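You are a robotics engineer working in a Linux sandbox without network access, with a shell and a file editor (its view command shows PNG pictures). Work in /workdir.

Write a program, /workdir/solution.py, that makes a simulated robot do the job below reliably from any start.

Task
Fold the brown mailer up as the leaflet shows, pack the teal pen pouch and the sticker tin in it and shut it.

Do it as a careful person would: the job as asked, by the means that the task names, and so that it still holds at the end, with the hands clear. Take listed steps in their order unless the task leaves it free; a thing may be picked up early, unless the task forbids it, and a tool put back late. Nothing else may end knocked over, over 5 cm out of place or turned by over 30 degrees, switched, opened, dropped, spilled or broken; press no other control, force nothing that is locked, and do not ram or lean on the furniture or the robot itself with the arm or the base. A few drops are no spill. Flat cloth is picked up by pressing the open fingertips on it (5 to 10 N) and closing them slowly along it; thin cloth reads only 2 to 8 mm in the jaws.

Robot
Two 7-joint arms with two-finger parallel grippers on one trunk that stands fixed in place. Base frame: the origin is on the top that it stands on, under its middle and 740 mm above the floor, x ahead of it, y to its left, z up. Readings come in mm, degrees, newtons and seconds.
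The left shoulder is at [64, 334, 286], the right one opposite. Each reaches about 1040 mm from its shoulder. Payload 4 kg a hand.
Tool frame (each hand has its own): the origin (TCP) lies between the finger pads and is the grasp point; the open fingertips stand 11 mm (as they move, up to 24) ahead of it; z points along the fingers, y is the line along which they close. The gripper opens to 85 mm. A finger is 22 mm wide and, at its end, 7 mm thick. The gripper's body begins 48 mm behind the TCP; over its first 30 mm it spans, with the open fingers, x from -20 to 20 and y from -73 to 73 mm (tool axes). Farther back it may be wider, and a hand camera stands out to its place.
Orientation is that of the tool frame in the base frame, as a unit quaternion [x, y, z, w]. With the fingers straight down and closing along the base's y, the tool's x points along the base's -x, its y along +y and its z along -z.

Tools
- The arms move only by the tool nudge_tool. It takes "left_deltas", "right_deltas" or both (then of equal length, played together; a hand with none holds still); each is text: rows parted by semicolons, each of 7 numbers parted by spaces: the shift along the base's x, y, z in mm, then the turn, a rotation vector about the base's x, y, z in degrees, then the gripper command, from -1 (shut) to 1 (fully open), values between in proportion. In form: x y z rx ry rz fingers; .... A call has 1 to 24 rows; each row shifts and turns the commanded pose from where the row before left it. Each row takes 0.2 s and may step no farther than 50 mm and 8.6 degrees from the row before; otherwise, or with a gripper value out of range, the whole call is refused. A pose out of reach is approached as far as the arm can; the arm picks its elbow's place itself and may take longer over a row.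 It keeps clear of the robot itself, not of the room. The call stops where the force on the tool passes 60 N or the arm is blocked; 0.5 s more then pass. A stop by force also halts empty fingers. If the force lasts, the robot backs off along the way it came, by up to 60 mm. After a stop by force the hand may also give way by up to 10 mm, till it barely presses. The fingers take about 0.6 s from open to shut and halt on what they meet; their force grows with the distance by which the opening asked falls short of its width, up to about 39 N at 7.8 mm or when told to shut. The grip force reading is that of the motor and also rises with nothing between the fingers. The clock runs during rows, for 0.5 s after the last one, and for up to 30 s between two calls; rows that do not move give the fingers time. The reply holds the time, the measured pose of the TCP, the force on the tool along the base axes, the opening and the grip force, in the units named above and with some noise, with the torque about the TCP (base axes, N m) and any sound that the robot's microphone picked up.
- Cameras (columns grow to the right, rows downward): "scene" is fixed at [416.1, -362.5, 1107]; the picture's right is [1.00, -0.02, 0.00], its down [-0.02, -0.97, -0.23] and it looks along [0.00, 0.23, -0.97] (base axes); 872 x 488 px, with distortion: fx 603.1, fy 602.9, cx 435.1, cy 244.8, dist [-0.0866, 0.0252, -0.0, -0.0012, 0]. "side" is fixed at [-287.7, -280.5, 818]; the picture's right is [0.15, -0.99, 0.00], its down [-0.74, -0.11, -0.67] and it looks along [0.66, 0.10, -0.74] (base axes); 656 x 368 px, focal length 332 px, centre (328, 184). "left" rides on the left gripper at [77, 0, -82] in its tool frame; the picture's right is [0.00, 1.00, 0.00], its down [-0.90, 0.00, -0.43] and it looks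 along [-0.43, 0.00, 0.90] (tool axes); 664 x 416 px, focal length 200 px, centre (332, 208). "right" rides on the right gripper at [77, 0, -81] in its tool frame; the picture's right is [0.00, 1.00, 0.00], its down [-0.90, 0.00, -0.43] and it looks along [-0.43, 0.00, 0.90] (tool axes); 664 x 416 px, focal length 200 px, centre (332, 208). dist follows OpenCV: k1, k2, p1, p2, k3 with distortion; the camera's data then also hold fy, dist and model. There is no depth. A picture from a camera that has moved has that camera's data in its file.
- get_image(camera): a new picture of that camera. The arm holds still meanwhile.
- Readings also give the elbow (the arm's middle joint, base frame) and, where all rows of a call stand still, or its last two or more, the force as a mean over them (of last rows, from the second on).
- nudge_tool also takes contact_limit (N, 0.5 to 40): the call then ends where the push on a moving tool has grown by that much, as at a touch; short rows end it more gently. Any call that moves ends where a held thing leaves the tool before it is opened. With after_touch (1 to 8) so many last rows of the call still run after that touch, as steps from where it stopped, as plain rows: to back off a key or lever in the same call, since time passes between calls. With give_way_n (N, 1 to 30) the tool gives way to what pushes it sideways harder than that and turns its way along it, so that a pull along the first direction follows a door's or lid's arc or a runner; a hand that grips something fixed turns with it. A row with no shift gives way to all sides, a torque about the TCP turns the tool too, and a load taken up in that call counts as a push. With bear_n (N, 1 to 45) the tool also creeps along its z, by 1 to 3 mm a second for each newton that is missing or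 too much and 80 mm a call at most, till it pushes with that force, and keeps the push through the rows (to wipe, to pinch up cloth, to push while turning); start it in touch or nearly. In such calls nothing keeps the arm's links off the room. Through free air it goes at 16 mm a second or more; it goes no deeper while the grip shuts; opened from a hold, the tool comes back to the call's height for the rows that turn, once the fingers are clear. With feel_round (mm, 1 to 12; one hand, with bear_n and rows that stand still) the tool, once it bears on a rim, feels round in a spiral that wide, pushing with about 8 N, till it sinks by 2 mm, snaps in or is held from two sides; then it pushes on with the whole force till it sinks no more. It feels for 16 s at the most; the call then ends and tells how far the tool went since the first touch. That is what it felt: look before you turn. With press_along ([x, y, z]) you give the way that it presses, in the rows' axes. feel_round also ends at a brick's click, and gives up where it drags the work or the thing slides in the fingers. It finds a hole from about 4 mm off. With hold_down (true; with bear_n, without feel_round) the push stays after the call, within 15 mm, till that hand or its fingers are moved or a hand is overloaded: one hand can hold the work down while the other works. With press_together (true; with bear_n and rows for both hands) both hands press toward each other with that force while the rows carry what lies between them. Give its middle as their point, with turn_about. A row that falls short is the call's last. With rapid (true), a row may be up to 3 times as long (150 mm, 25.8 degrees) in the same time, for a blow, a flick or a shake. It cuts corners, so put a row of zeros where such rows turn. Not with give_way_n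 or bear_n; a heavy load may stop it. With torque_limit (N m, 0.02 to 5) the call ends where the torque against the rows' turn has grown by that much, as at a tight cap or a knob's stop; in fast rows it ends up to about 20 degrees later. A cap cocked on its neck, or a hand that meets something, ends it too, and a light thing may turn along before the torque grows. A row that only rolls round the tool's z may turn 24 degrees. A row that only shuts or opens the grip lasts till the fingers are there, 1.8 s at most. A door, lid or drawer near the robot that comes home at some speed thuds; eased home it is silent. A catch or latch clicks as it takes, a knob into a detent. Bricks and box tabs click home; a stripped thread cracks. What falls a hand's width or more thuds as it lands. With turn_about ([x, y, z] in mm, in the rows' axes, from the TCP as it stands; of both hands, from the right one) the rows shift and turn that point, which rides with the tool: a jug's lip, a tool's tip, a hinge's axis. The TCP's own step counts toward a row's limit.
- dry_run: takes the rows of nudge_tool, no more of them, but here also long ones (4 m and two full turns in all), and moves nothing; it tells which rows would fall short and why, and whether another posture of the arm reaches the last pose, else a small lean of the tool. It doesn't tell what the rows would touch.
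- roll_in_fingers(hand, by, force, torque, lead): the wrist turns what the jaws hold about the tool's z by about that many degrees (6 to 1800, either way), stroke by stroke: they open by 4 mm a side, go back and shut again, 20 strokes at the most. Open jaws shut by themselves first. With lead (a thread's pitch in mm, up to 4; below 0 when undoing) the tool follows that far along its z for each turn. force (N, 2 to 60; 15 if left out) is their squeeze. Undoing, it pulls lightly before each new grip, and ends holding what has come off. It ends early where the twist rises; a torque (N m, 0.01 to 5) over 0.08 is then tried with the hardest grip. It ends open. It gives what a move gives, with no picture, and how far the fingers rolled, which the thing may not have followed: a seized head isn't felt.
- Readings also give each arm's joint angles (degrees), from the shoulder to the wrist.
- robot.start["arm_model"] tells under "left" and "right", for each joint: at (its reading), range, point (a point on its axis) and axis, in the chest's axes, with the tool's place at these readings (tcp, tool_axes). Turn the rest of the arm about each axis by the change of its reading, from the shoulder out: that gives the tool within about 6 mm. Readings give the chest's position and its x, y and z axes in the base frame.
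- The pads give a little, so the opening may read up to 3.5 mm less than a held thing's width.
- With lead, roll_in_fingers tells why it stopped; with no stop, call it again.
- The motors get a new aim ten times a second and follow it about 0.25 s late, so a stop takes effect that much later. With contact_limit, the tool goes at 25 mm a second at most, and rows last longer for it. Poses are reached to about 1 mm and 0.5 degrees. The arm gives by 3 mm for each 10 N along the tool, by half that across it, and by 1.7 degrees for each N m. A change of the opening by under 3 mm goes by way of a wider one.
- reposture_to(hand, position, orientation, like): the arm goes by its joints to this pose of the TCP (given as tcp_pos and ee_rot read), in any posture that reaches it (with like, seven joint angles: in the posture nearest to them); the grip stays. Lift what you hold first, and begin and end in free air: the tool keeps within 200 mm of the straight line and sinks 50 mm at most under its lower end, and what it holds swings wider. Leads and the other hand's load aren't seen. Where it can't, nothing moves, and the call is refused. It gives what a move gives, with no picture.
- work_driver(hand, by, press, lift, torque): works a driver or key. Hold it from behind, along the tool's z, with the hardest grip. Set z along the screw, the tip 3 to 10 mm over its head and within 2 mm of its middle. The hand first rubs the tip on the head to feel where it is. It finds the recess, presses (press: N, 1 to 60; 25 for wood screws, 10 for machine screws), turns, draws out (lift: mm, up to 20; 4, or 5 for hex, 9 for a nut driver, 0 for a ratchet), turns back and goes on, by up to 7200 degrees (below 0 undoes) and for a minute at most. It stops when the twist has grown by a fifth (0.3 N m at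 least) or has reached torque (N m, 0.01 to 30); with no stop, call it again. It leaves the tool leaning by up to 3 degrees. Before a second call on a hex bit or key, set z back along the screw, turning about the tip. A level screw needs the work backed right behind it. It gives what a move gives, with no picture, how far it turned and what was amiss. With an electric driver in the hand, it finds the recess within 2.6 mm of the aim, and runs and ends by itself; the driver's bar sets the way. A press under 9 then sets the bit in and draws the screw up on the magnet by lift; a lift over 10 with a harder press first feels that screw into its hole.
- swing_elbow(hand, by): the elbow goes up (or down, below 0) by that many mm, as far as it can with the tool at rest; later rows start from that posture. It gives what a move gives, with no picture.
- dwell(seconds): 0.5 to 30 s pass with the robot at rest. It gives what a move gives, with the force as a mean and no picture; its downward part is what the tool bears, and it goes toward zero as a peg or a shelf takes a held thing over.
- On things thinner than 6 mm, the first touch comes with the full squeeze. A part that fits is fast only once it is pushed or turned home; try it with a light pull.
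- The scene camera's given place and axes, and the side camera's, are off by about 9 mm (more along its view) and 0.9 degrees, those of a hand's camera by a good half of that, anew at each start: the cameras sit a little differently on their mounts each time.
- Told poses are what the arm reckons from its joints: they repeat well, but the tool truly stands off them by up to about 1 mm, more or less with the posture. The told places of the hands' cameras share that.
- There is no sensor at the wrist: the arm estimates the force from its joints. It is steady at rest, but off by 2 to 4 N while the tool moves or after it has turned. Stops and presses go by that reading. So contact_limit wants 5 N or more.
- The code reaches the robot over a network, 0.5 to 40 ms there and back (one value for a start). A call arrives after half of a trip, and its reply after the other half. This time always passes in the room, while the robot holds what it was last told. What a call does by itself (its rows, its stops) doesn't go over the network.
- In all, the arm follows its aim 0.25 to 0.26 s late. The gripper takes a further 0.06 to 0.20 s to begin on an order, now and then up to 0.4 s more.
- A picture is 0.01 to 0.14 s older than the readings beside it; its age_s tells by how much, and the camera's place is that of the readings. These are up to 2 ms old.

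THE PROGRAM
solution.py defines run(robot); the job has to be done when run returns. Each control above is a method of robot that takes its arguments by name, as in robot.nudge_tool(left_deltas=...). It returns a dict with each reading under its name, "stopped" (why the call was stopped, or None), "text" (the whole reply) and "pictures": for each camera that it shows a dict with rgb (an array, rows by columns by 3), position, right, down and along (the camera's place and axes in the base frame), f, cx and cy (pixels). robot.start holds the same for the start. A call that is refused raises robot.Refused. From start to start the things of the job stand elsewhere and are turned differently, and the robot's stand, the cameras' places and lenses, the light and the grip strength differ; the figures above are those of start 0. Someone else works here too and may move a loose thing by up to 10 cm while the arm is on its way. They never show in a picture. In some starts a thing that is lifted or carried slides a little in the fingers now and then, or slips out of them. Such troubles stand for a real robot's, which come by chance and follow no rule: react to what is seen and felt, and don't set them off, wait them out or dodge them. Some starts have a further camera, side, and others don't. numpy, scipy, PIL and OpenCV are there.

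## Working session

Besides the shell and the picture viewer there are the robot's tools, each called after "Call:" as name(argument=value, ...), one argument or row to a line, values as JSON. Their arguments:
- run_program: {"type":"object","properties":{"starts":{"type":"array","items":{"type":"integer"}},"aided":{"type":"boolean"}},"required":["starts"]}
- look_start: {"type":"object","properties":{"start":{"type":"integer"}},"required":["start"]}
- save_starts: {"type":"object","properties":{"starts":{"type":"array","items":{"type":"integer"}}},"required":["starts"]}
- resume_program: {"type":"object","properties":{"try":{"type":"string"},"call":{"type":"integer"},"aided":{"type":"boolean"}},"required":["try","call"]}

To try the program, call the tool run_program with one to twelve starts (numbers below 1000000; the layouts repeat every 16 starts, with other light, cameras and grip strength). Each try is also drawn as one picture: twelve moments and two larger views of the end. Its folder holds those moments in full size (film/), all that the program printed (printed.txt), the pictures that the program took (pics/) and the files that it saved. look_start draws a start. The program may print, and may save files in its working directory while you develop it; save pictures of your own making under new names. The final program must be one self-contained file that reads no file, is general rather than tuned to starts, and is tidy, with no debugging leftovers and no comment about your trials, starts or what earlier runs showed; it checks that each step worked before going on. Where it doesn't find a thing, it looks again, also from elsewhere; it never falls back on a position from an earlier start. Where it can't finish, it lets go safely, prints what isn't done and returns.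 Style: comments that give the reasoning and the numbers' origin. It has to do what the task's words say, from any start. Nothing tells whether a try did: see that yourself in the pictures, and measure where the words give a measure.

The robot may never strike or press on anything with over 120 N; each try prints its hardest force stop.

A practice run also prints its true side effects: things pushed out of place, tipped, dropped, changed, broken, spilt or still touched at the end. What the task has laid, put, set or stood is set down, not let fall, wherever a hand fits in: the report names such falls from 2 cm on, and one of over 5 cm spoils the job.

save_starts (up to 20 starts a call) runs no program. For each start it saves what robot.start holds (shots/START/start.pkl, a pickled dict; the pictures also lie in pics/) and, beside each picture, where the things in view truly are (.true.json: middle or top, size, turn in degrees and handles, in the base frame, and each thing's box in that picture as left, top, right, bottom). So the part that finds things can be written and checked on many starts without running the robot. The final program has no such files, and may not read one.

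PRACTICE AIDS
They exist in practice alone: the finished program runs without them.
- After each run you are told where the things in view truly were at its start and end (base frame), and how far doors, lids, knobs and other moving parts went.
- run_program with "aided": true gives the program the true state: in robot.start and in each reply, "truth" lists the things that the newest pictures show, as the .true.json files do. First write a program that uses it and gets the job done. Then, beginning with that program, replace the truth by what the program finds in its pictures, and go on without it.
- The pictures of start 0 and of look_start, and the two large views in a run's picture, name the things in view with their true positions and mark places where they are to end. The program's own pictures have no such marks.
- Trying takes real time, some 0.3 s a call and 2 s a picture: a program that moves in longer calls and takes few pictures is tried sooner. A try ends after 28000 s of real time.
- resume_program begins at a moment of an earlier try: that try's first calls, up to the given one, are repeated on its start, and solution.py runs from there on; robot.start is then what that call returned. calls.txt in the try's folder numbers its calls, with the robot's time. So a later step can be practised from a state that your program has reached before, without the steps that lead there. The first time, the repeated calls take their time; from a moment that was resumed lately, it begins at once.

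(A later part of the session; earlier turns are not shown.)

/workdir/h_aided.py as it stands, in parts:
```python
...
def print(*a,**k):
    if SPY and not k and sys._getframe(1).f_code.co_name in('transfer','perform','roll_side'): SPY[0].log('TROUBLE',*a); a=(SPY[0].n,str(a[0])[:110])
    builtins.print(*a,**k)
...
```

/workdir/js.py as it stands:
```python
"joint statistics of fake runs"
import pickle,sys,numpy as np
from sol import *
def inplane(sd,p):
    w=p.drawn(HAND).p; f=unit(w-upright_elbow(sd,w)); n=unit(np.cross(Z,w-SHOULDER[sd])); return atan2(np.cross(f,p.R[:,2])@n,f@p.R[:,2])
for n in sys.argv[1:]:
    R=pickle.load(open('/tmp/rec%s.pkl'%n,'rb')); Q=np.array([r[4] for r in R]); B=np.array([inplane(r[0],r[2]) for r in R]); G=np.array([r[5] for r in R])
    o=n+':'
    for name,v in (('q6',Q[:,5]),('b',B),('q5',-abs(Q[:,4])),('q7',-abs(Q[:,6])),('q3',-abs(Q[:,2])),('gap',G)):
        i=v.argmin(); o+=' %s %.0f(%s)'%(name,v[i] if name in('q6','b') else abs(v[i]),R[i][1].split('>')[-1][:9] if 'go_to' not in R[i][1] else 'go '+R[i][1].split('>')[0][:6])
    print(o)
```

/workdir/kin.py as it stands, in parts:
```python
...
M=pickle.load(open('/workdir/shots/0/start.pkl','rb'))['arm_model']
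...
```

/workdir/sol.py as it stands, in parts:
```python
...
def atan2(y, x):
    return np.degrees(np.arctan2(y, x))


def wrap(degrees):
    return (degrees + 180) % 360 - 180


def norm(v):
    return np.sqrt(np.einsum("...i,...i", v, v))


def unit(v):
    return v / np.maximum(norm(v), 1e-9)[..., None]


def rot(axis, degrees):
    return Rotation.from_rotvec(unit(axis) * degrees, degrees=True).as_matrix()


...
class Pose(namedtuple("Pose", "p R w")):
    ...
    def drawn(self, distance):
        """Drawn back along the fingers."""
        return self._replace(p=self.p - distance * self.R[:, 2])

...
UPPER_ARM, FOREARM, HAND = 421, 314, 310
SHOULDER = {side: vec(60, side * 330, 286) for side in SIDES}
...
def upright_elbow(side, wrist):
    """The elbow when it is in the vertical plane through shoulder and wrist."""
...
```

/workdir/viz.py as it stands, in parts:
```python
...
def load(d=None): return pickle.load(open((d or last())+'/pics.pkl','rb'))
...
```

Call:
resume_program(
  try="077_start704",
  call=444,
  aided=true,
)

```text
start 704: the program ran to its end; ended at 830 s after 43 calls; force stops 0; side effects: none; picture: runs/081_start704/film.png
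truly, at the start (base frame, mm): brown mailer middle [431.0, -230.0, 2.0], turned -29.0 degrees; teal pen pouch middle [18.0, -120.0, 11.0], turned 90.0 degrees; brown mailer inside top [433.0, -227.0, 3.0], turned -29.0 degrees; sticker tin middle [822.0, -46.0, 9.0], turned 119.0 degrees; mailer leaflet middle [440.0, 177.0, 133.0], turned -12.0 degrees; brown mailer left lid wing middle [420.0, -24.0, 2.0], turned to 0.0 degrees (shut 90.0, open 0.0); brown mailer right front ear middle [493.0, -365.0, 2.0], turned to -0.0 degrees (shut 90.0, open 0.0); brown mailer left back ear middle [369.0, -96.0, 2.0], turned to 0.0 degrees (shut 90.0, open 0.0); brown mailer front wall middle [388.0, -307.0, 2.0], turned to 0.0 degrees (shut 90.0, open 0.0); brown mailer right outer wall middle [544.0, -294.0, 2.0], turned to -0.0 degrees (shut 90.0, open 0.0); brown mailer right wall top middle [575.0, -311.0, 2.0], turned to 0.0 degrees (shut 90.0, open 0.0); brown mailer lid middle [516.0, -78.0, 2.0], turned to -0.0 degrees (shut 90.0, open 0.0); brown mailer right inner wall middle [604.0, -328.0, 2.0], turned to 0.0 degrees (shut 90.0, open 0.0); brown mailer tuck flap middle [557.0, -6.0, 2.0], turned to -0.0 degrees (shut 90.0, open 0.0); brown mailer left wall top middle [287.0, -150.0, 2.0], turned to 0.0 degrees (shut 90.0, open 0.0); brown mailer left inner wall middle [257.0, -133.0, 2.0], turned to 0.0 degrees (shut 90.0, open 0.0)
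truly, at the end (base frame, mm): brown mailer middle [335.0, -158.0, 2.0], turned 101.0 degrees; teal pen pouch middle [341.0, -161.0, 14.0], turned -169.0 degrees; brown mailer inside top [331.0, -159.0, 3.0], turned 101.0 degrees; sticker tin middle [340.0, -157.0, 34.0], turned -89.0 degrees; brown mailer right wall top middle [317.0, -65.0, 65.0], turned to 88.9 degrees (shut 90.0, open 0.0); brown mailer left wall top middle [353.0, -252.0, 65.0], turned to 90.7 degrees (shut 90.0, open 0.0); brown mailer right lid wing middle [316.0, -73.0, 42.0], turned to 88.9 degrees (shut 90.0, open 0.0); brown mailer left lid wing middle [348.0, -244.0, 42.0], turned to 88.9 degrees (shut 90.0, open 0.0); brown mailer right outer wall middle [316.0, -61.0, 33.0], turned to 89.6 degrees (shut 90.0, open 0.0); brown mailer left outer wall middle [353.0, -255.0, 33.0], turned to 89.6 degrees (shut 90.0, open 0.0); brown mailer right inner wall middle [318.0, -68.0, 34.0], turned to 90.5 degrees (shut 90.0, open 0.0); brown mailer left inner wall middle [352.0, -248.0, 33.0], turned to 88.6 degrees (shut 90.0, open 0.0); brown mailer right front ear middle [347.0, -59.0, 31.0], turned to 89.5 degrees (shut 90.0, open 0.0); brown mailer left front ear middle [383.0, -246.0, 31.0], turned to 89.5 degrees (shut 90.0, open 0.0); brown mailer right back ear middle [285.0, -71.0, 32.0], turned to 89.5 degrees (shut 90.0, open 0.0); brown mailer left back ear middle [321.0, -258.0, 32.0], turned to 89.5 degrees (shut 90.0, open 0.0)
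truly, parts that move: brown mailer left lid wing turns from 90 (shut) to 0 (open) degrees: 0 at the start, 0 to 97.1 on the way, 88.9 at the end; brown mailer right front ear turns from 90 (shut) to 0 (open) degrees: -0 at the start, -26.9 to 150.2 on the way, 89.5 at the end; brown mailer left back ear turns from 90 (shut) to 0 (open) degrees: 0 at the start, 0 to 170.3 on the way, 89.5 at the end; brown mailer front wall turns from 90 (shut) to 0 (open) degrees: 0 at the start, 0 to 146.1 on the way, 91.2 at the end; brown mailer right outer wall turns from 90 (shut) to 0 (open) degrees: -0 at the start, -0.1 to 90.4 on the way, 89.6 at the end; brown mailer right wall top turns from 90 (shut) to 0 (open) degrees: 0 at the start, -0.7 to 95.6 on the way, 88.9 at the end; brown mailer lid turns from 90 (shut) to 0 (open) degrees: -0 at the start, -1.6 to 95 on the way, 91.1 at the end; brown mailer right inner wall turns from 90 (shut) to 0 (open) degrees: 0 at the start, -0.5 to 110.9 on the way, 90.5 at the end
6  front=? back=? lid=? tuck=? w+=89 w-=89 t+=89 t-=91 o+=90 o-=90 
[ 333.3 -158.7  100.9]
[0.0, 0.5161699171203264] [0.]
14 74 front=84 back=84 lid=95 tuck=83 w+=? w-=89 t+=? t-=91 o+=? o-=90 l*[-0 -74 45] F[-3 1 -2] w80 r*[-15 75 46] F[-1 3 -1] w80
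18 71 front=84 back=84 lid=95 tuck=83 w+=? w-=89 t+=? t-=91 o+=? o-=90 l*[0 -74 45] F[-3 -2 -2] w80 r*[-15 74 46] F[-1 5 0] w80
22 69 front=85 back=84 lid=95 tuck=83 w+=? w-=89 t+=? t-=91 o+=? o-=90 l*[0 -74 45] F[-4 -4 -4] w80 r*[-15 73 45] F[-1 7 0] w80
26 67 front=87 back=86 lid=93 tuck=86 w+=89 w-=89 t+=? t-=91 o+=? o-=90 l*[1 -72 45] F[-4 -4 -3] w80 r*[-15 71 46] F[-1 8 1] w80
30 65 front=90 back=88 lid=91 tuck=88 w+=89 w-=89 t+=? t-=91 o+=? o-=90 l*[1 -70 45] F[-4 -5 -3] w80 r*[-15 69 46] F[-2 7 2] w80
35 off front=91 back=88 lid=91 tuck=88 w+=? w-=89 t+=? t-=91 o+=? o-=90 l*[0 -92 45] F[-6 1 -2] w80 r*[-15 90 45] F[-0 1 -0] w80
43 later front=? back=? lid=? tuck=? w+=89 w-=89 t+=89 t-=91 o+=90 o-=90 dwell l[140 -11 130] F[-5 -1 -2] w0 r[-140 -11 130] F[-6 4 -6] w0
```

```bash
cd /workdir && python3 - <<'E'
import cv2,numpy as np
d='runs/081_start704/'
rows=[]
for k in (0,1):
    r=[cv2.imread(d+f'x{k}_{c}.png') for c in ('scene','left','right')]
    rows.append(np.hstack([cv2.resize(r[0][150:400,250:550],(499,416),interpolation=cv2.INTER_CUBIC),r[1][:,80:580],r[2][:,80:580]]))
cv2.imwrite('v/a.png',np.vstack(rows))
E
cat /tmp/fk_old.txt
```

```text
 718 T0.7 S S S REPOSTURE -1 S S T0.1 T0.0 S 687 {travel 44, 'dev': (1.1,), 'strain reach>travel>go_to': (1.8, -1, [217, -45, 121], 'roll-7'), slide 7, 'LIMIT perform>prepare>slide': (-18.0, -1, [-30, 28, -54, 134, 7, 34, 193]), 'WALL perform>prepare>slide': (9.0, -1, 141), 'LIMIT reach>travel>go_to': (-214.0, -1, [0, 101, -136, 104, 91, 137, 388]), 'WALL reach>travel>go_to': (-22.0, -1, 171), 'LIMIT perform>fold_front_wall>press': (-12.0, -1, [40, 28, -52, 125, 42, 40, 187]), 'LIMIT perform>fold_front_wall': (-15.0, -1, [39, 27, -53, 124, 40, 42, 189]), 'LIMIT perform>fold_back_ear>press': (-39.0, -1, [-7, 31, -55, 124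, 26, 48, 214]), 'WALL perform>fold_back_ear>press': (83.0, -1, 197), 'LIMIT perform>fold_back_ear': (-47.0, -1, [-23, 28, -61, 129, 29, 47, 221]), 'WALL perform>fold_back_ear': (31.0, -1, 161), 'LIMIT fold_back_ear>lift_flap>sweep': (-46.0, -1, [-19, 32, -49, 133, 37, 37, 220]), 'WALL fold_back_ear>lift_flap>sweep': (7.0, -1, 160), 'LIMIT perform>fold_back_ear>lift_flap': (-44.0, -1, [-21, 37, -48, 135, 41, 31, 219]), 'WALL perform>fold_back_ear>lift_flap': (18.0, -1, 164), go_to 14, 'ROLL reach>travel>go_to': (69.0, -1, [-1, -151, 84]), 'ROLL perform>fold_front_ears>pinch': (110.0, -1, [-2, -131, 100]), 'LIMIT perform>fold_front_ears>pinch': (-219.0, -1, [-2, 110, -131, 108, 100, 133, 393]), 'WALL perform>fold_front_ears>pinch': (82.0, -1, 226), 'ROLL perform>fold_front_ears': (113.0, -1, [3, -135, 94]), 'LIMIT perform>fold_front_ears': (-219.0, -1, [-2, 110, -131, 108, 100, 133, 393]), 'WALL perform>fold_front_ears': (82.0, -1, 226), 'ROLL perform>fold_front_ears>let_go': (104.0, -1, [5, -139, 83]), 'LIMIT perform>fold_front_ears>let_go': (-107.0, -1, [3, 112, -135, 116, 94, 139, 281]), lock_side 2, fold_wings 2, 'strain perform>fold_wings': (1.5, 1, [367, -52, 156], 'gap-4')}
 0 S S T0.4 T0.1 T0.1 S 559 {travel 28, 'dev': (1.1,)}
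 1 T0.2 S S S T0.0 T0.0 601 {travel 53, 'dev': (1.1,), sweep 6, bend_side 2, lock_side 3}
 2 T0.9 S S T0.0 S T0.0 580 {travel 44, 'dev': (1.1,), go_to 7, 'strain perform>prepare>slide': (1.1, -1, [148, -73, 22], 'gap-1')}
 3 T0.3 S S T0.0 T0.3 565 {travel 33, 'dev': (1.1,), lock_side 6}
 4 T0.2 T0.6 S S S T0.0 T0.1 586 {travel 39, 'dev': (1.1,), lock_side 7}
 5 T0.5 S S T0.0 T0.1 547 {travel 27, 'dev': (1.1,), go_to 9}
 6 T1.1 S S S S T0.3 T0.2 T0.0 S 662 {travel 45, 'dev': (0.9,), go_to 20}
 7 S S T0.4 S S T0.5 T0.1 T0.0 S 639 {travel 42, 'dev': (0.9,)}
 8 T1.7 T1.0 T0.5 S S S S T0.0 T0.0 S 659 {'strain pick>travel>go_to': (2.1, 1, [147, -265, 100], 'straight7 roll-6'), 'strain transfer>transfer>pick': (2.1, 1, [147, -265, 100], 'straight7 roll-6'), 'strain put>travel>go_to': (2.1, 1, [152, -216, 42], 'roll-8'), travel 15, 'dev': (0.9,), go_to 16}
 9 T0.7 S S S S T0.0 T0.0 623 {travel 52, 'dev': (1.1,), go_to 11}
 10 S T0.4 S T0.0 T0.1 543 {travel 32, 'dev': (1.1,)}
 11 S S S T0.4 T0.1 575 {travel 46, 'dev': (1.1,), sweep 5, bend_side 2, lock_side 3}
 12 T0.3 S S T0.6 T0.0 531 {travel 16, 'dev': (0.9,), go_to 5}
 13 T0.3 S S S T0.0 T0.0 596 {travel 56, 'dev': (1.1,), sweep 5, bend_side 2, lock_side 3}
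 14 T0.7 S S S S T0.1 T0.0 S 678 {travel 76, 'dev': (1.1,), slide 7, sweep 6, lock_side 3, go_to 15, fold_wings 2}
 15 T1.4 T0.4 S S T0.0 T0.0 559 {travel 25, 'dev': (1.0,), 'strain pick>travel>go_to': (1.3, 1, [178, -253, 100], 'straight7 roll0'), 'strain transfer>transfer>pick': (1.3, 1, [178, -253, 100], 'straight7 roll0')}
```

View /workdir/v/a.png

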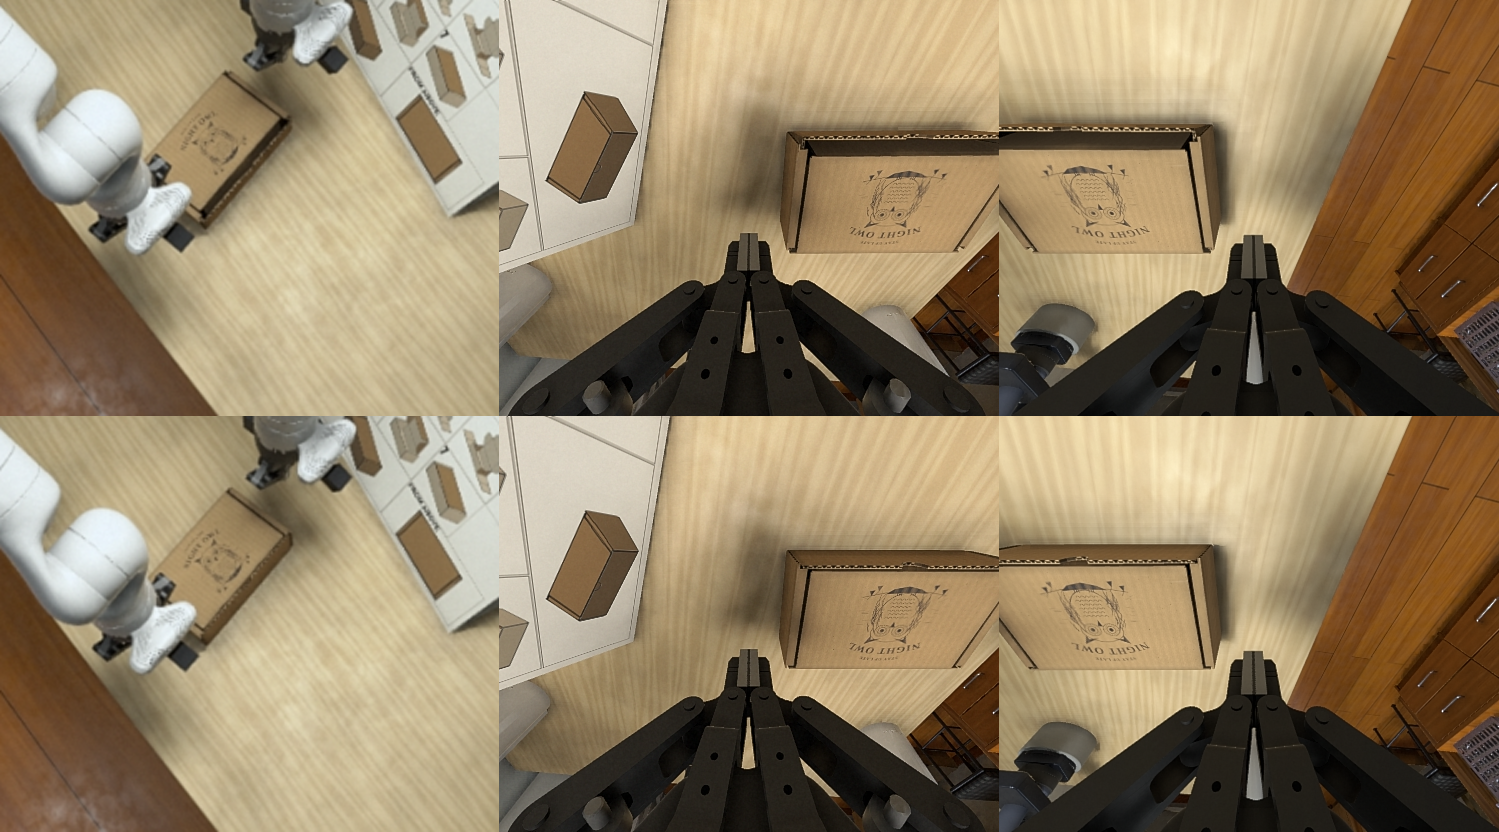

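```bash
cd /workdir && python3 js.py 718 0 1 2 3 4 5 6 7 8 9 10 11 12 13 14 15; python3 - <<'E'
import pickle,sys,numpy as np
sys.argv=['x']
from js import *
R=[r for r in pickle.load(open('/tmp/rec718.pkl','rb')) if r[0]==-1]
i=[k for k,r in enumerate(R) if r[1].endswith('slide')][0]
for r in R[i-34:i+30:2]: print(r[1][-14:],r[2].p.astype(int),r[2].R[:,2].round(2),'cam%.0f'%atan2(*r[2].R[1::-1,0]),r[4].astype(int),'%.0f %.0f'%(inplane(r[0],r[2]),r[5]))
E
```

```text
718: q6 7(lock_side) b 5(lock_side) q5 101(pinch) q7 394(pinch) q3 152(go reach) gap 22(go reach)
0: q6 12(lock_side) b 9(lock_side) q5 63(go pick) q7 147(pick) q3 56(go reach) gap 112(go reach)
1: q6 8(sweep) b 7(sweep) q5 68(lock_side) q7 146(fold_back) q3 60(go put) gap 112(go make_w)
2: q6 8(lock_side) b 5(lock_side) q5 64(slide) q7 147(press) q3 59(go reach) gap 112(go pick)
3: q6 9(sweep) b 9(sweep) q5 67(lock_side) q7 163(press) q3 50(go make_w) gap 159(lock_side)
4: q6 12(sweep) b 12(sweep) q5 65(lock_side) q7 145(go reach) q3 55(lock_side) gap 128(lock_side)
5: q6 12(sweep) b 11(sweep) q5 47(go reach) q7 178(press) q3 68(go reach) gap 137(lock_side)
6: q6 -0(let_go) b -0(raise_bac) q5 51(go make_w) q7 159(go reach) q3 69(go reach) gap 158(pick)
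7: q6 -1(let_go) b -0(raise_bac) q5 59(raise_bac) q7 161(fold_back) q3 68(go reach) gap 184(put)
8: q6 -15(go put) b -10(go put) q5 60(pick) q7 173(press) q3 58(go pick) gap 196(pick)
9: q6 12(sweep) b 11(sweep) q5 55(slide) q7 158(press) q3 66(go reach) gap 107(go reach)
10: q6 13(sweep) b 13(sweep) q5 45(fold_fron) q7 151(press) q3 60(go reach) gap 157(lock_side)
11: q6 7(sweep) b 7(sweep) q5 68(lock_side) q7 157(fold_back) q3 59(go reach) gap 111(go reach)
12: q6 12(put) b 11(put) q5 48(sweep) q7 162(press) q3 62(go reach) gap 241(put)
13: q6 8(sweep) b 7(sweep) q5 68(lock_side) q7 152(fold_back) q3 57(go put) gap 112(go pick)
14: q6 9(press) b 8(lock_side) q5 52(sweep) q7 159(pinch) q3 68(go pick) gap 105(go reach)
15: q6 -4(pick) b -4(pick) q5 41(fold_fron) q7 165(go pick) q3 49(lock_side) gap 164(lock_side)
h>travel>go_to [ 371 -247  391] [-0.01  0.01 -1.  ] cam7 [  0   1 -14  89   0  89  -7] 89 112
h>travel>go_to [ 354 -221  371] [-0.02  0.03 -1.  ] cam21 [  1   0 -16  93  -1  85   2] 86 113
h>travel>go_to [ 337 -197  352] [-0.03  0.04 -1.  ] cam34 [  3   0 -18  97  -2  82  12] 83 113
h>travel>go_to [ 321 -173  333] [-0.05  0.06 -1.  ] cam48 [  5   0 -20 101  -4  79  22] 79 113
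h>travel>go_to [ 305 -151  313] [-0.06  0.08 -1.  ] cam62 [  7   1 -23 104  -5  75  32] 75 113
h>travel>go_to [ 291 -131  294] [-0.08  0.09 -0.99] cam75 [  9   2 -25 107  -6  71  43] 71 114
h>travel>go_to [ 278 -113  275] [-0.09  0.11 -0.99] cam89 [ 10   3 -27 110  -7  67  54] 67 116
h>travel>go_to [266 -97 256] [-0.1   0.13 -0.99] cam102 [ 11   5 -29 112  -7  62  65] 63 119
h>travel>go_to [256 -84 236] [-0.12  0.14 -0.98] cam116 [ 11   7 -31 115  -8  58  77] 58 122
h>travel>go_to [246 -72 217] [-0.13  0.16 -0.98] cam130 [ 11   9 -34 117  -8  53  89] 54 125
h>travel>go_to [239 -63 198] [-0.14  0.18 -0.97] cam144 [ 11  12 -37 119  -7  48 100] 49 128
h>travel>go_to [232 -56 179] [-0.16  0.19 -0.97] cam158 [ 10  15 -40 121  -6  43 112] 44 131
h>travel>go_to [226 -51 159] [-0.17  0.21 -0.96] cam172 [  9  19 -43 124  -3  38 123] 40 132
h>travel>go_to [221 -47 140] [-0.18  0.23 -0.96] cam-174 [  7  23 -46 126   0  33 133] 35 132
h>travel>go_to [217 -45 121] [-0.2   0.24 -0.95] cam-160 [  6  27 -48 127   5  29 142] 30 133
h>travel>go_to [214 -43 102] [-0.21  0.26 -0.94] cam-147 [  6  32 -49 129  12  24 150] 25 135
h>travel>go_to [212 -42  92] [-0.22  0.27 -0.94] cam-141 [  6  34 -49 130  15  22 154] 23 137
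>prepare>slide [212 -42  92] [-0.22  0.27 -0.94] cam-141 [  6  34 -49 130  15  22 154] 23 137
>prepare>slide [212 -42  32] [-0.22  0.27 -0.94] cam-141 [ 16  41 -36 133  21   9 152] 10 188
>prepare>slide [214 -40  22] [-0.22  0.27 -0.94] cam-141 [ 17  43 -35 132  22   8 152] 8 197
>prepare>slide [217 -37  22] [-0.22  0.27 -0.94] cam-141 [ 17  43 -35 132  22   9 153] 9 197
>prepare>slide [221 -43  22] [-0.22  0.27 -0.94] cam-141 [ 18  42 -32 132   6   8 169] 9 199
>prepare>slide [225 -57  22] [-0.22  0.26 -0.94] cam-141 [ 15  42 -32 133   7   8 171] 9 186
>prepare>slide [229 -72  22] [-0.22  0.26 -0.94] cam-141 [ 12  42 -32 134   8   8 172] 9 172
>prepare>slide [233 -86  22] [-0.22  0.26 -0.94] cam-141 [  9  42 -33 135   9   9 174] 9 157
>prepare>slide [ 237 -101   22] [-0.22  0.26 -0.94] cam-141 [  6  41 -33 136  10   9 176] 10 142
>prepare>slide [ 241 -115   22] [-0.22  0.26 -0.94] cam-140 [  3  41 -33 136  11  10 177] 10 127
>prepare>slide [ 245 -130   22] [-0.22  0.26 -0.94] cam-140 [  0  41 -33 137  12  10 179] 11 112
>prepare>slide [ 249 -144   22] [-0.22  0.26 -0.94] cam-140 [ -3  42 -34 137  14  11 181] 12 96
>prepare>slide [ 253 -158   22] [-0.22  0.26 -0.94] cam-140 [ -6  42 -34 137  15  12 183] 13 81
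>prepare>slide [ 257 -173   22] [-0.22  0.26 -0.94] cam-140 [ -9  42 -34 137  16  13 184] 14 65
>prepare>slide [ 261 -187   22] [-0.22  0.26 -0.94] cam-140 [-12  42 -34 137  17  14 186] 15 49
```

```bash
cd /workdir && cat > js2.py <<'E'
import pickle,sys,numpy as np
from sol import *
def meas(sd,p):
    w=p.drawn(HAND).p; f=unit(w-upright_elbow(sd,w)); z=p.R[:,2]; c=p.R[:,0]
    o=f-(f@z)*z; roll=atan2(norm(np.cross(o,c)),o@c)
    n=unit(np.cross(Z,w-SHOULDER[sd])); o2=np.cross(z,n); r2=atan2(norm(np.cross(o2,c)),o2@c)
    sw=rot(np.cross(-Z,z),atan2(norm(z[:2]),-z[2])); h=atan2(*(w-SHOULDER[sd])[1::-1]); y=abs(wrap(atan2(*(c@sw)[1::-1])-h))
    return roll,r2,y
A=[];W=[]
for n in sys.argv[1:]:
    for r in pickle.load(open('/tmp/rec%s.pkl'%n,'rb'))[::2]:
        A.append((abs(r[4][6]),*meas(r[0],r[2]),r[4][4],r[4][5])); W.append((n,r[1]))
A=np.array(A)
import collections
for name,m in (('q7>150',A[:,0]>150),('r2>145',A[:,2]>145)):
    print(name); G=collections.defaultdict(list)
    for k in np.nonzero(m)[0]: G[W[k]].append(A[k])
    for k,v in G.items(): v=np.array(v); print(' ',k[0],k[1][-28:],v[v[:,0 if name[0]=='q' else 2].argmax()].astype(int))
E
python3 js2.py 0 1 2 3 4 5 6 7 8 9 10 11 12 13 14 15 | grep -v go_to; python3 -c "
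import kin; print(kin.M['left']['range'])"
```

```text
q7>150
  3 erform>fold_front_wall>press [162 143 135 135  30  27]
  3 perform>fold_front_wall [160 141 135 135  28  31]
  5 erform>fold_front_wall>press [178 157 139 139  39  14]
  5 perform>fold_front_wall [174 152 139 139  35  20]
  5 perform>prepare>slide [152 137 137 137  18  46]
  5 perform>fold_back_ear [155 129 139 139  15  32]
  5 perform>fold_back_ear>press [151 123 136 136  14  30]
  6 perform>fold_back_ear>press [158 145 165 165  -9  24]
  6 perform>fold_back_ear [159 151 165 165  -9  34]
  7 erform>fold_front_wall>press [151 149 140 140  12  21]
  7 perform>fold_back_ear>press [160 145 165 165  -7  24]
  7 perform>fold_back_ear [160 146 165 165  -7  26]
  7 her_side>roll_side>bend_side [153 143 147 147   5  45]
  8 erform>fold_front_wall>press [172 153 143 143  31  26]
  8 perform>fold_front_wall [170 151 143 143  29  30]
  9 erform>fold_front_wall>press [158 153 145 145  14  28]
  9 perform>fold_back_ear [153 135 145 146   7  33]
  10 erform>fold_front_wall>press [150 156 146 146   5  22]
  10 perform>fold_front_wall [150 154 146 146   5  26]
  11 perform>fold_back_ear [156 149 157 157  -3  44]
  11 perform>fold_back_ear>press [152 143 154 154  -4  38]
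  12 erform>fold_front_wall>press [161 146 139 139  25  31]
  13 perform>fold_back_ear [152 149 157 157  -7  44]
  14 perform>crease_tuck>pinch [158 158 156 156   4  62]
  14 perform>crease_tuck [151 150 151 151  -2  67]
  14 perform>fold_wings [153 152 155 155  -7  71]
  15 erform>fold_front_wall>press [158 139 128 128  31  18]
  15 perform>fold_front_wall [156 137 128 128  29  22]
  15 transfer>transfer>pick [164 169 178 178 -13   6]
  15 transfer>put>touch_down [152 146 160 157  -4  39]
  15 transfer>transfer>put [154 150 160 157  -4  47]
r2>145
  0 perform>prepare>slide [118 132 147 146 -40  41]
  0 bend_side>lift_flap>sweep [119 146 146 146 -30  39]
  0 her_side>roll_side>bend_side [139 150 152 152 -23  69]
  0 transfer>transfer>pick [147 148 156 154  15  53]
  0 perform>fold_wings>pinch [134 147 151 151 -17  38]
  0 perform>fold_wings [128 140 145 145 -17  39]
  1 old_back_ear>lift_flap>sweep [128 130 150 150 -23  20]
  1 form>fold_back_ear>lift_flap [131 134 149 149 -19  26]
  1 perform>fold_back_ear [143 148 157 157 -16  39]
  1 perform>fold_back_ear>press [141 145 154 154 -16  46]
  1 perform>prepare>slide [121 130 153 152 -34  23]
  1 perform>fold_wings>pinch [140 147 151 151 -11  36]
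  1 perform>fold_wings [134 140 145 145 -11  36]
  2 bend_side>lift_flap>sweep [122 148 148 148 -29  36]
  2 her_side>roll_side>bend_side [140 150 153 153 -24  70]
  3 perform>prepare>slide [119 130 153 152 -37  24]
  4 perform>fold_back_ear>press [145 147 159 159 -16  37]
  4 perform>fold_wings>pinch [131 139 145 145 -14  32]
  5 perform>prepare>slide [131 130 153 152 -23  21]
  5 perform>fold_wings>pinch [146 147 151 151  -6  35]
  5 perform>fold_wings [139 140 145 145  -6  36]
  6 perform>fold_back_ear>press [158 145 165 165  -9  24]
  6 perform>fold_back_ear [158 138 165 165  -9  18]
  6 her_side>roll_side>bend_side [142 142 146 147  -6  49]
  7 perform>fold_back_ear>press [160 145 165 165  -7  24]
  7 perform>fold_back_ear [160 138 165 165  -7  18]
  7 her_side>roll_side>bend_side [153 143 147 147   5  45]
  8 transfer>transfer>pick [123 174 179 179  58   8]
  8 perform>fold_back_ear>press [139 145 165 165 -27  27]
  8 perform>fold_back_ear [134 138 165 165 -32  21]
  8 her_side>roll_side>bend_side [143 142 146 147  -4  49]
  9 erform>fold_front_wall>press [156 151 145 145  12  37]
  9 perform>fold_back_ear [153 135 145 146   7  33]
  9 perform>prepare>slide [105 130 153 152 -55  31]
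  10 erform>fold_front_wall>press [149 152 146 146   4  32]
  10 perform>fold_front_wall [150 154 146 146   5  26]
  11 old_back_ear>lift_flap>sweep [147 130 150 150  -3  18]
  11 form>fold_back_ear>lift_flap [145 129 148 148  -5  21]
  11 perform>fold_back_ear [156 145 157 157  -2  32]
  11 perform>fold_back_ear>press [152 143 154 154  -4  38]
  11 perform>prepare>slide [121 130 153 152 -34  23]
  11 perform>fold_wings>pinch [140 147 151 151 -11  36]
  11 perform>fold_wings [134 140 145 145 -12  36]
  12 perform>fold_wings>pinch [145 139 145 145  -1  31]
  13 old_back_ear>lift_flap>sweep [140 130 150 150 -10  19]
  13 form>fold_back_ear>lift_flap [138 129 148 148 -11  22]
  13 perform>fold_back_ear [150 145 157 157  -8  32]
  13 perform>fold_back_ear>press [147 143 154 154 -10  38]
  13 perform>prepare>slide [121 130 153 152 -34  23]
  13 perform>fold_wings>pinch [140 147 151 151 -11  36]
  13 perform>fold_wings [134 140 145 145 -11  36]
  14 old_back_ear>lift_flap>sweep [135 134 150 151 -16  22]
  14 form>fold_back_ear>lift_flap [137 136 149 150 -14  28]
  14 perform>fold_back_ear [147 148 157 157 -12  41]
  14 perform>fold_back_ear>press [145 146 154 154 -12  48]
  14 transfer>transfer>put [130 134 145 145 -17  31]
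  14 perform>crease_tuck>pinch [158 158 157 157   4  67]
  14 perform>crease_tuck [151 150 151 151  -2  67]
  14 perform>prepare>slide [133 131 152 150 -20  24]
  14 perform>fold_wings>pinch [143 145 149 149  -6  37]
  14 perform>fold_wings [152 151 155 155  -7  63]
  15 transfer>transfer>pick [164 169 178 178 -13   6]
  15 transfer>put>touch_down [152 146 160 157  -4  39]
  15 transfer>transfer>put [152 147 160 157  -4  40]
  15 perform>prepare>slide [122 130 153 152 -33  23]
[[-175.0, 175.0], [-126.0, 126.0], [-175.0, 175.0], [2.0, 145.0], [-175.0, 175.0], [-117.0, 117.0], [-175.0, 175.0]]
```

```bash
cd /workdir && cat src/45_track.py; cat ed.py; ls runs/081_start704
```

```text
# ---------------------------------------------------------------------------- measuring the box

EDGE_IS_CREASE = EDGE_NEXT == np.array(
    [NAMES.index(panel.parent) if panel.parent else -2 for panel in PANELS.values()])[EDGE_PANEL]
EDGE_IS_CUT = ~EDGE_IS_CREASE & np.array(
    [beyond < 0 or PANELS[NAMES[beyond]].parent != NAMES[own]
     for own, beyond in zip(EDGE_PANEL, EDGE_NEXT)])


def carried_by(name):
    """The numbers of a panel and of all that hang on it."""
    children = [child for child in NAMES if PANELS[child].parent == name]
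    return sum(map(carried_by, children), [NAMES.index(name)])


class Outline:
    """The edges of the box that a view should show: where, and which way is out of the card."""

    def __init__(self, view, place, folds, panels=None):
        R, t = panel_frames(folds)
        bent = np.array([abs(folds[name]) > 25 for name in NAMES])[EDGE_PANEL]
        buried = [NAMES.index(ear) for s in SIDES if folds["inner", s] > 80
                  for ear in side_creases(s)[3:]]
        wanted = (EDGE_IS_CUT | EDGE_IS_CREASE & bent) & ~np.isin(EDGE_PANEL, buried)
        index = np.flatnonzero(wanted if panels is None else wanted & np.isin(EDGE_PANEL, panels))
        own, points = EDGE_PANEL[index], box_edges(folds)[index]
        camera = local(view.position, place)
        outward, face = np.einsum("nij,nj->ni", R[own], EDGE_OUT[index]), R[own, :, 2]
        across = unit(np.cross(np.cross(face, outward), points - camera))
        across *= np.sign((across * outward).sum(1))[:, None]
        # Of the two corners of a cut edge, the outer one in the picture bounds the card.
        corner = HALF_CARD * face * np.sign((face * across).sum(1))[:, None]
        points = points + corner

        # Follow each line of sight in each panel's flat frame to see whether the panel is in it.
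        start = np.einsum("pji,pj->pi", R, camera - t)[:, None]
        sight = (points + across - camera) @ R
        part = (HALF_CARD - start[..., 2]) / (sight[..., 2] + 1e-9)
        numbers = np.arange(len(NAMES))[:, None]
        hidden = (panel_at(start + part[..., None] * sight) == numbers) & (numbers != own)
        hidden &= (part > 0) & (part < 1 - 4 / norm(sight))

        pixels = view.project(placed(points, place))
        shown = ~hidden.any(0) & (view.sample(view.free, pixels) > 0.99)
        self.view, self.index, self.corner = view, index[shown], corner[shown]
        self.pixels = pixels[shown]
        self.normal = unit(view.project(placed(points + across, place)) - pixels)[shown]
        along = view.project(placed(points + np.cross(face, outward), place)) - pixels
        self.along = unit(along[shown])
        self.normal = unit(self.normal - self.along * (self.normal * self.along).sum(1)[:, None])
        # Creases are rounded, and edges seen end on fill few pixels: both count for less.
        self.weight = np.where(EDGE_IS_CUT[self.index], 1, 0.5) * np.minimum(norm(along[shown]) * 2, 1)

    def offsets(self, edges, place):
        """How many pixels outward the edges move if the box or the camera is changed."""
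        pixels = self.view.project(placed(edges[self.index] + self.corner, place))
        return ((pixels - self.pixels) * self.normal).sum(1)

    def match(self, sigma):
        """For each edge, the offset of the nearest step in the picture that has card on its
        inner side, and how well (0 to 1) that step agrees within about `sigma` pixels."""
        view = self.view
        steps = np.arange(-np.ceil(2.5 * sigma) - 4, np.ceil(2.5 * sigma) + 5)
        pixels = (self.pixels[:, None, None] + steps[:, None, None] * self.normal[:, None, None]
                  + vec(-3, -1.5, 0, 1.5, 3)[:, None] * self.along[:, None, None])
        red, light, free = (view.sample(c, pixels).mean(2) for c in (view.red, view.light, view.free))
        red_step, light_step = (3.4 * ndimage.gaussian_filter1d(c, 0.8, order=1, mode="nearest")
                                for c in (red, light))
        # Colour is noisy in the dark; the wood's grain stays under a step of 0.2 in brightness.
        strength = np.hypot(red_step * np.exp(np.minimum(light, 0)), light_step / 0.3)
        before, peak, after = strength[:, 2:-4], strength[:, 3:-3], strength[:, 4:-2]
        tallest = ndimage.maximum_filter1d(strength, 5)[:, 3:-3]
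        where = steps[3:-3] + np.clip((after - before) / (4 * peak - 2 * (before + after) + 1e-6), -1, 1)
        vote = (peak >= tallest) * np.clip(2.5 * peak - 0.75, 0, 1) * (free[:, :-6] * free[:, 6:] > 0.9)
        vote *= np.clip(2 * np.maximum(red[:, 1:-5], red[:, 2:-4]), 0, 1)
        vote *= np.exp(-0.5 * (where / sigma) ** 2)
        best = np.arange(len(vote)), vote.argmax(1)
        return where[best], vote[best]


def agreement(views, place, folds, panels=None, sigma=1.5):
    """How many of the expected edges the pictures bear out, and how many are expected."""
    outlines = [Outline(view, place, folds, panels) for view in views]
    return (sum(outline.match(sigma)[1] @ outline.weight for outline in outlines),
            sum(outline.weight.sum() for outline in outlines))


class Mounts:
    """How each camera sits off its told pose (see View.error), and how surely that is known.
    The first spreads are those of the robot's description; the flat blank is the test chart."""

    def __init__(self):
        self.errors = np.zeros(6 * len(CAMERAS))
        self.certainty = np.diag(np.kron((2, 1, 1), (3, 3, 6, 0.3, 0.3, 0.3)) ** -2.0)

    def aim_scene(self, views, place):
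        """From a metre away, the scene camera's error shifts the blank too far for `fit_box` to
        find its edges. So the camera is first turned until it shows the blank at `place`."""
        own = [view for view in views if view.camera == "scene"]
        shown, score = find_blank(own, place, 80, place[2:])
        if score > 0.25:
            sights = [unit(vec(x, y, 0) - own[0].told) for x, y, _ in (shown, place)]
            self.errors[3:6] = np.degrees(own[0].axes @ np.cross(*sights))

    def apply(self, views):
        for view in views:
            view.error = self.errors.reshape(-1, 6)[CAMERAS.index(view.camera)]


def fit_box(views, place, folds, free=(), mounts=None, sigmas=(4, 3, 2, 1.4, 1, 1)):
    """Least squares on the edges for the box's place and the creases `free`; `mounts`, if
    given, are improved along with them. The edges are sought ever more narrowly."""
    first = 3 + len(free)
    prior = state = np.r_[place, [folds[name] for name in free], mounts.errors if mounts else []]
    certainty = np.diag(np.r_[20, 20, np.full(len(state) - 2, 6.0)] ** -2)
    if mounts:
        certainty[first:, first:] = mounts.certainty

    def unpack(values):
        if mounts:
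            mounts.errors = values[first:]
            mounts.apply(views)
        return values[:3], {**folds, **dict(zip(free, values[3:first]))}

    for sigma in sigmas:
        outlines = [Outline(view, *unpack(state)) for view in views]
        miss, vote = map(np.concatenate, zip(*(outline.match(sigma) for outline in outlines)))
        weight = vote * np.concatenate([outline.weight for outline in outlines])
        slopes = []
        for nudge in 0.1 * np.eye(len(state)):
            nudged_place, nudged_folds = unpack(state + nudge)
            edges = box_edges(nudged_folds)
            slopes.append(np.concatenate([o.offsets(edges, nudged_place) for o in outlines]))
        slopes = np.array(slopes) / 0.1
        total = slopes * weight @ slopes.T + certainty
        state = state + np.linalg.solve(total, slopes * weight @ miss + certainty @ (prior - state))
    if mounts:
        mounts.certainty = np.linalg.inv(np.linalg.inv(total)[first:, first:])
    return unpack(state)


def scan_crease(views, place, folds, name, angles):
    """The one of `angles` at which the pictures best bear out a panel's edges."""
    def support(angle):
        found, expected = agreement(views, place, {**folds, name: angle}, carried_by(name), 2.5)
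        return found - 0.35 * expected - 0.02 * abs(angle - folds[name])

    return float(max(angles, key=support))


def likely_places(views, place, folds, reach, turn, count):
    """A few places within `reach` and `turn` of `place` where the box's edges fall on steps of
    the right direction in the pictures."""
    shifts = np.arange(-reach, reach + 1, 4)
    axes = place[0] + shifts, place[1] + shifts, place[2] + np.arange(-turn, turn + 1, 2)
    places = grid(*axes)
    score = np.zeros(len(places))
    for view in views:
        outline = Outline(view, place, folds)
        slopes = [np.array(np.gradient(cv2.GaussianBlur(c, (0, 0), 1.2))) * 4.2 * scale for c, scale
                  in ((view.red, np.exp(np.minimum(view.light, 0))), (view.light, 1 / 0.3))]
        direction = np.round(atan2(*outline.normal.T[::-1]) / 30) % 6
        points = box_edges(folds)[outline.index] + outline.corner
        for k in range(6):
            strength = np.hypot(*(sin(30 * k) * down + cos(30 * k) * right for down, right in slopes))
            steps = np.float32(np.clip(2.5 * strength - 1, 0, 1) * np.clip(4 * view.red, 0, 1))
            steps = cv2.GaussianBlur(steps, (0, 0), 1.5) - 0.7 * cv2.GaussianBlur(steps, (0, 0), 10)
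            steps *= view.free
            for point, weight in zip(points[direction == k][::2], outline.weight[direction == k][::2]):
                score += weight * view.sample(steps, view.project(placed([point], places)[:, 0]))
    peaks = ndimage.maximum_filter(score.reshape(list(map(len, axes))), 5).ravel() == score
    return places[peaks][np.argsort(-score[peaks])[:count]]


def crease_limits(locked):
    """The least and greatest angle of each crease. A locked side leaves the walls little play."""
    limits = dict.fromkeys(NAMES, (-26, 122))
    for side in locked:
        limits.update(dict.fromkeys(side_creases(side), (90, 90)), front=(84, 90), back=(84, 90))
    return limits


def track_box(views, place, guesses, limits, unsure, reach, mounts):
    """The box's place and creases, and the share of its edges that the pictures bear out (0.5 to
    0.8 if right, under 0.4 by chance). The creases are near those of one of the `guesses`, except
    that `unsure` ones may be anywhere within their `limits`. If the box is not at `place` it is
    sought within `reach`. Each clear sight of it also improves the `mounts`."""
    def fitted(start, folds, sigmas=(7, 5, 3.5, 2.5, 1.7, 1.2, 1), improve=None):
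        free = [name for name in NAMES
                if (name in unsure or abs(folds[name]) > 4) and np.ptp(limits[name])]
        end, folds = fit_box(views, start, folds, free, improve, sigmas)
        folds = {name: float(np.clip(folds[name], *limits[name])) for name in NAMES}
        found, expected = agreement(views, end, folds)
        return end, folds, found / (expected + 20)

    states = [fitted(place, folds) for folds in guesses]
    if max(share for _, _, share in states) < 0.53:
        states += [fitted(start, folds) for folds in guesses
                   for start in likely_places(views, place, folds, reach, 32, 4)]
    place, folds, share = max(states, key=lambda state: state[2])
    for name in unsure:
        least, most = limits[name]
        folds[name] = scan_crease(views, place, folds, name, span(least - 2, most, 2))
    return fitted(place, folds, (4, 2.5, 1.7, 1.2, 1), mounts if share > 0.45 else None)


import glob
def sub(a,b,n=1):
    hits=[f for f in sorted(glob.glob('/workdir/src/*.py')) if a in open(f).read()]
    c=sum(open(f).read().count(a) for f in hits)
    assert c==n or (n==0 and c),(c,a[:70])
    for f in hits: s=open(f).read(); open(f,'w').write(s.replace(a,b))
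def redef(name,new,cls=None):
    "replace (or delete) a top-level def/class, or a method of cls"
    import ast
    for f in sorted(glob.glob('/workdir/src/*.py')):
        s=open(f).read(); body=ast.parse(s).body
        if cls: body=[m for c in body if getattr(c,'name',0)==cls for m in c.body]
        for n in body:
            if getattr(n,'name',0)==name:
                L=s.split('\n'); a=min([n.lineno]+[d.lineno for d in n.decorator_list])-1; b=n.end_lineno
                if not new.strip(): b+=1 if cls else 2
                open(f,'w').write('\n'.join(L[:a]+(new.strip('\n').split('\n') if new.strip() else [])+L[b:])); return
    raise KeyError(name)
calls.txt
film
film.png
joints.txt
log.txt
pics
printed.txt
solution.py
x0_left.png
x0_right.png
x0_scene.png
x1_left.png
x1_right.png
x1_scene.png
```

```bash
cd /workdir && python3 - <<'E'
import glob,pickle
for d in sorted(glob.glob('runs/0[56]*')):
    fs=sorted(glob.glob(d+'/look*.pkl'),key=lambda f:int(f.split('look')[-1][:-4]))
    if not fs: continue
    try: L=pickle.load(open(fs[-1],'rb'))
    except Exception as e: continue
    if L['stage']!='shut the lid': continue
    T=L['T']; print(d[5:],*['%s %s(%.0f)'%(k,'%.0f'%T[n]['now'] if n in T else '?',L['folds'][k]) for k,n in (('front','front wall'),('back','back wall'),('lid','lid'),('tuck','tuck flap'))])
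E
```

```text
050_start9 front 91(95) back 90(88) lid 65(63) tuck 44(46)
051_start9 front 90(94) back 89(89) lid 90(62) tuck 89(46)
052_start208 front ?(88) back ?(91) lid ?(88) tuck ?(94)
052_start211 front ?(92) back ?(89) lid ?(95) tuck ?(80)
052_start215 front ?(92) back ?(91) lid 91(90) tuck ?(86)
052_start216 front ?(87) back ?(93) lid ?(84) tuck ?(99)
052_start217 front ?(92) back ?(90) lid 91(91) tuck ?(94)
052_start219 front ?(90) back ?(91) lid ?(88) tuck ?(105)
052_start220 front ?(88) back ?(93) lid ?(84) tuck ?(102)
053_start218 front ?(91) back ?(91) lid ?(89) tuck ?(97)
054_start212 front ?(92) back ?(87) lid 96(88) tuck ?(94)
054_start222 front ?(89) back ?(92) lid 91(86) tuck ?(99)
054_start306 front ?(90) back ?(90) lid ?(88) tuck ?(95)
054_start309 front ?(91) back ?(92) lid ?(86) tuck ?(93)
054_start310 front ?(82) back ?(97) lid ?(82) tuck ?(97)
054_start319 front ?(84) back ?(92) lid ?(88) tuck ?(96)
057_start318 front 90(90) back ?(91) lid 90(88) tuck 89(87)
057_start319 front ?(90) back ?(94) lid ?(85) tuck ?(92)
059_start212 front ?(93) back ?(90) lid 92(90) tuck ?(85)
059_start305 front ?(87) back ?(95) lid ?(84) tuck ?(95)
059_start313 front ?(92) back ?(90) lid ?(90) tuck ?(105)
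059_start317 front ?(84) back ?(98) lid ?(81) tuck ?(103)
059_start319 front ?(84) back ?(97) lid ?(81) tuck ?(94)
059_start320 front ?(87) back ?(97) lid ?(82) tuck ?(94)
060_start400 front ?(90) back ?(90) lid ?(88) tuck ?(99)
060_start402 front ?(90) back ?(90) lid ?(89) tuck ?(92)
060_start403 front ?(90) back ?(89) lid 93(90) tuck ?(99)
060_start404 front ?(89) back ?(90) lid ?(88) tuck ?(87)
060_start406 front ?(89) back ?(90) lid ?(89) tuck ?(95)
060_start407 front ?(85) back ?(90) lid 94(88) tuck ?(95)
060_start408 front ?(90) back ?(90) lid 92(89) tuck ?(87)
060_start409 front ?(87) back ?(87) lid 94(92) tuck ?(86)
060_start411 front ?(85) back ?(90) lid ?(89) tuck ?(94)
068_start600 front ?(90) back ?(90) lid 90(89) tuck 90(93)
068_start602 front ?(89) back ?(90) lid ?(89) tuck ?(92)
068_start604 front ?(90) back ?(90) lid ?(88) tuck ?(104)
068_start607 front ?(88) back ?(90) lid ?(89) tuck ?(86)
068_start610 front ?(89) back ?(90) lid ?(89) tuck ?(87)
068_start611 front ?(90) back ?(90) lid 92(89) tuck ?(96)
068_start612 front ?(88) back ?(90) lid ?(90) tuck ?(92)
068_start613 front ?(89) back ?(89) lid 92(90) tuck ?(93)
068_start614 front ?(88) back ?(90) lid ?(89) tuck ?(94)
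```

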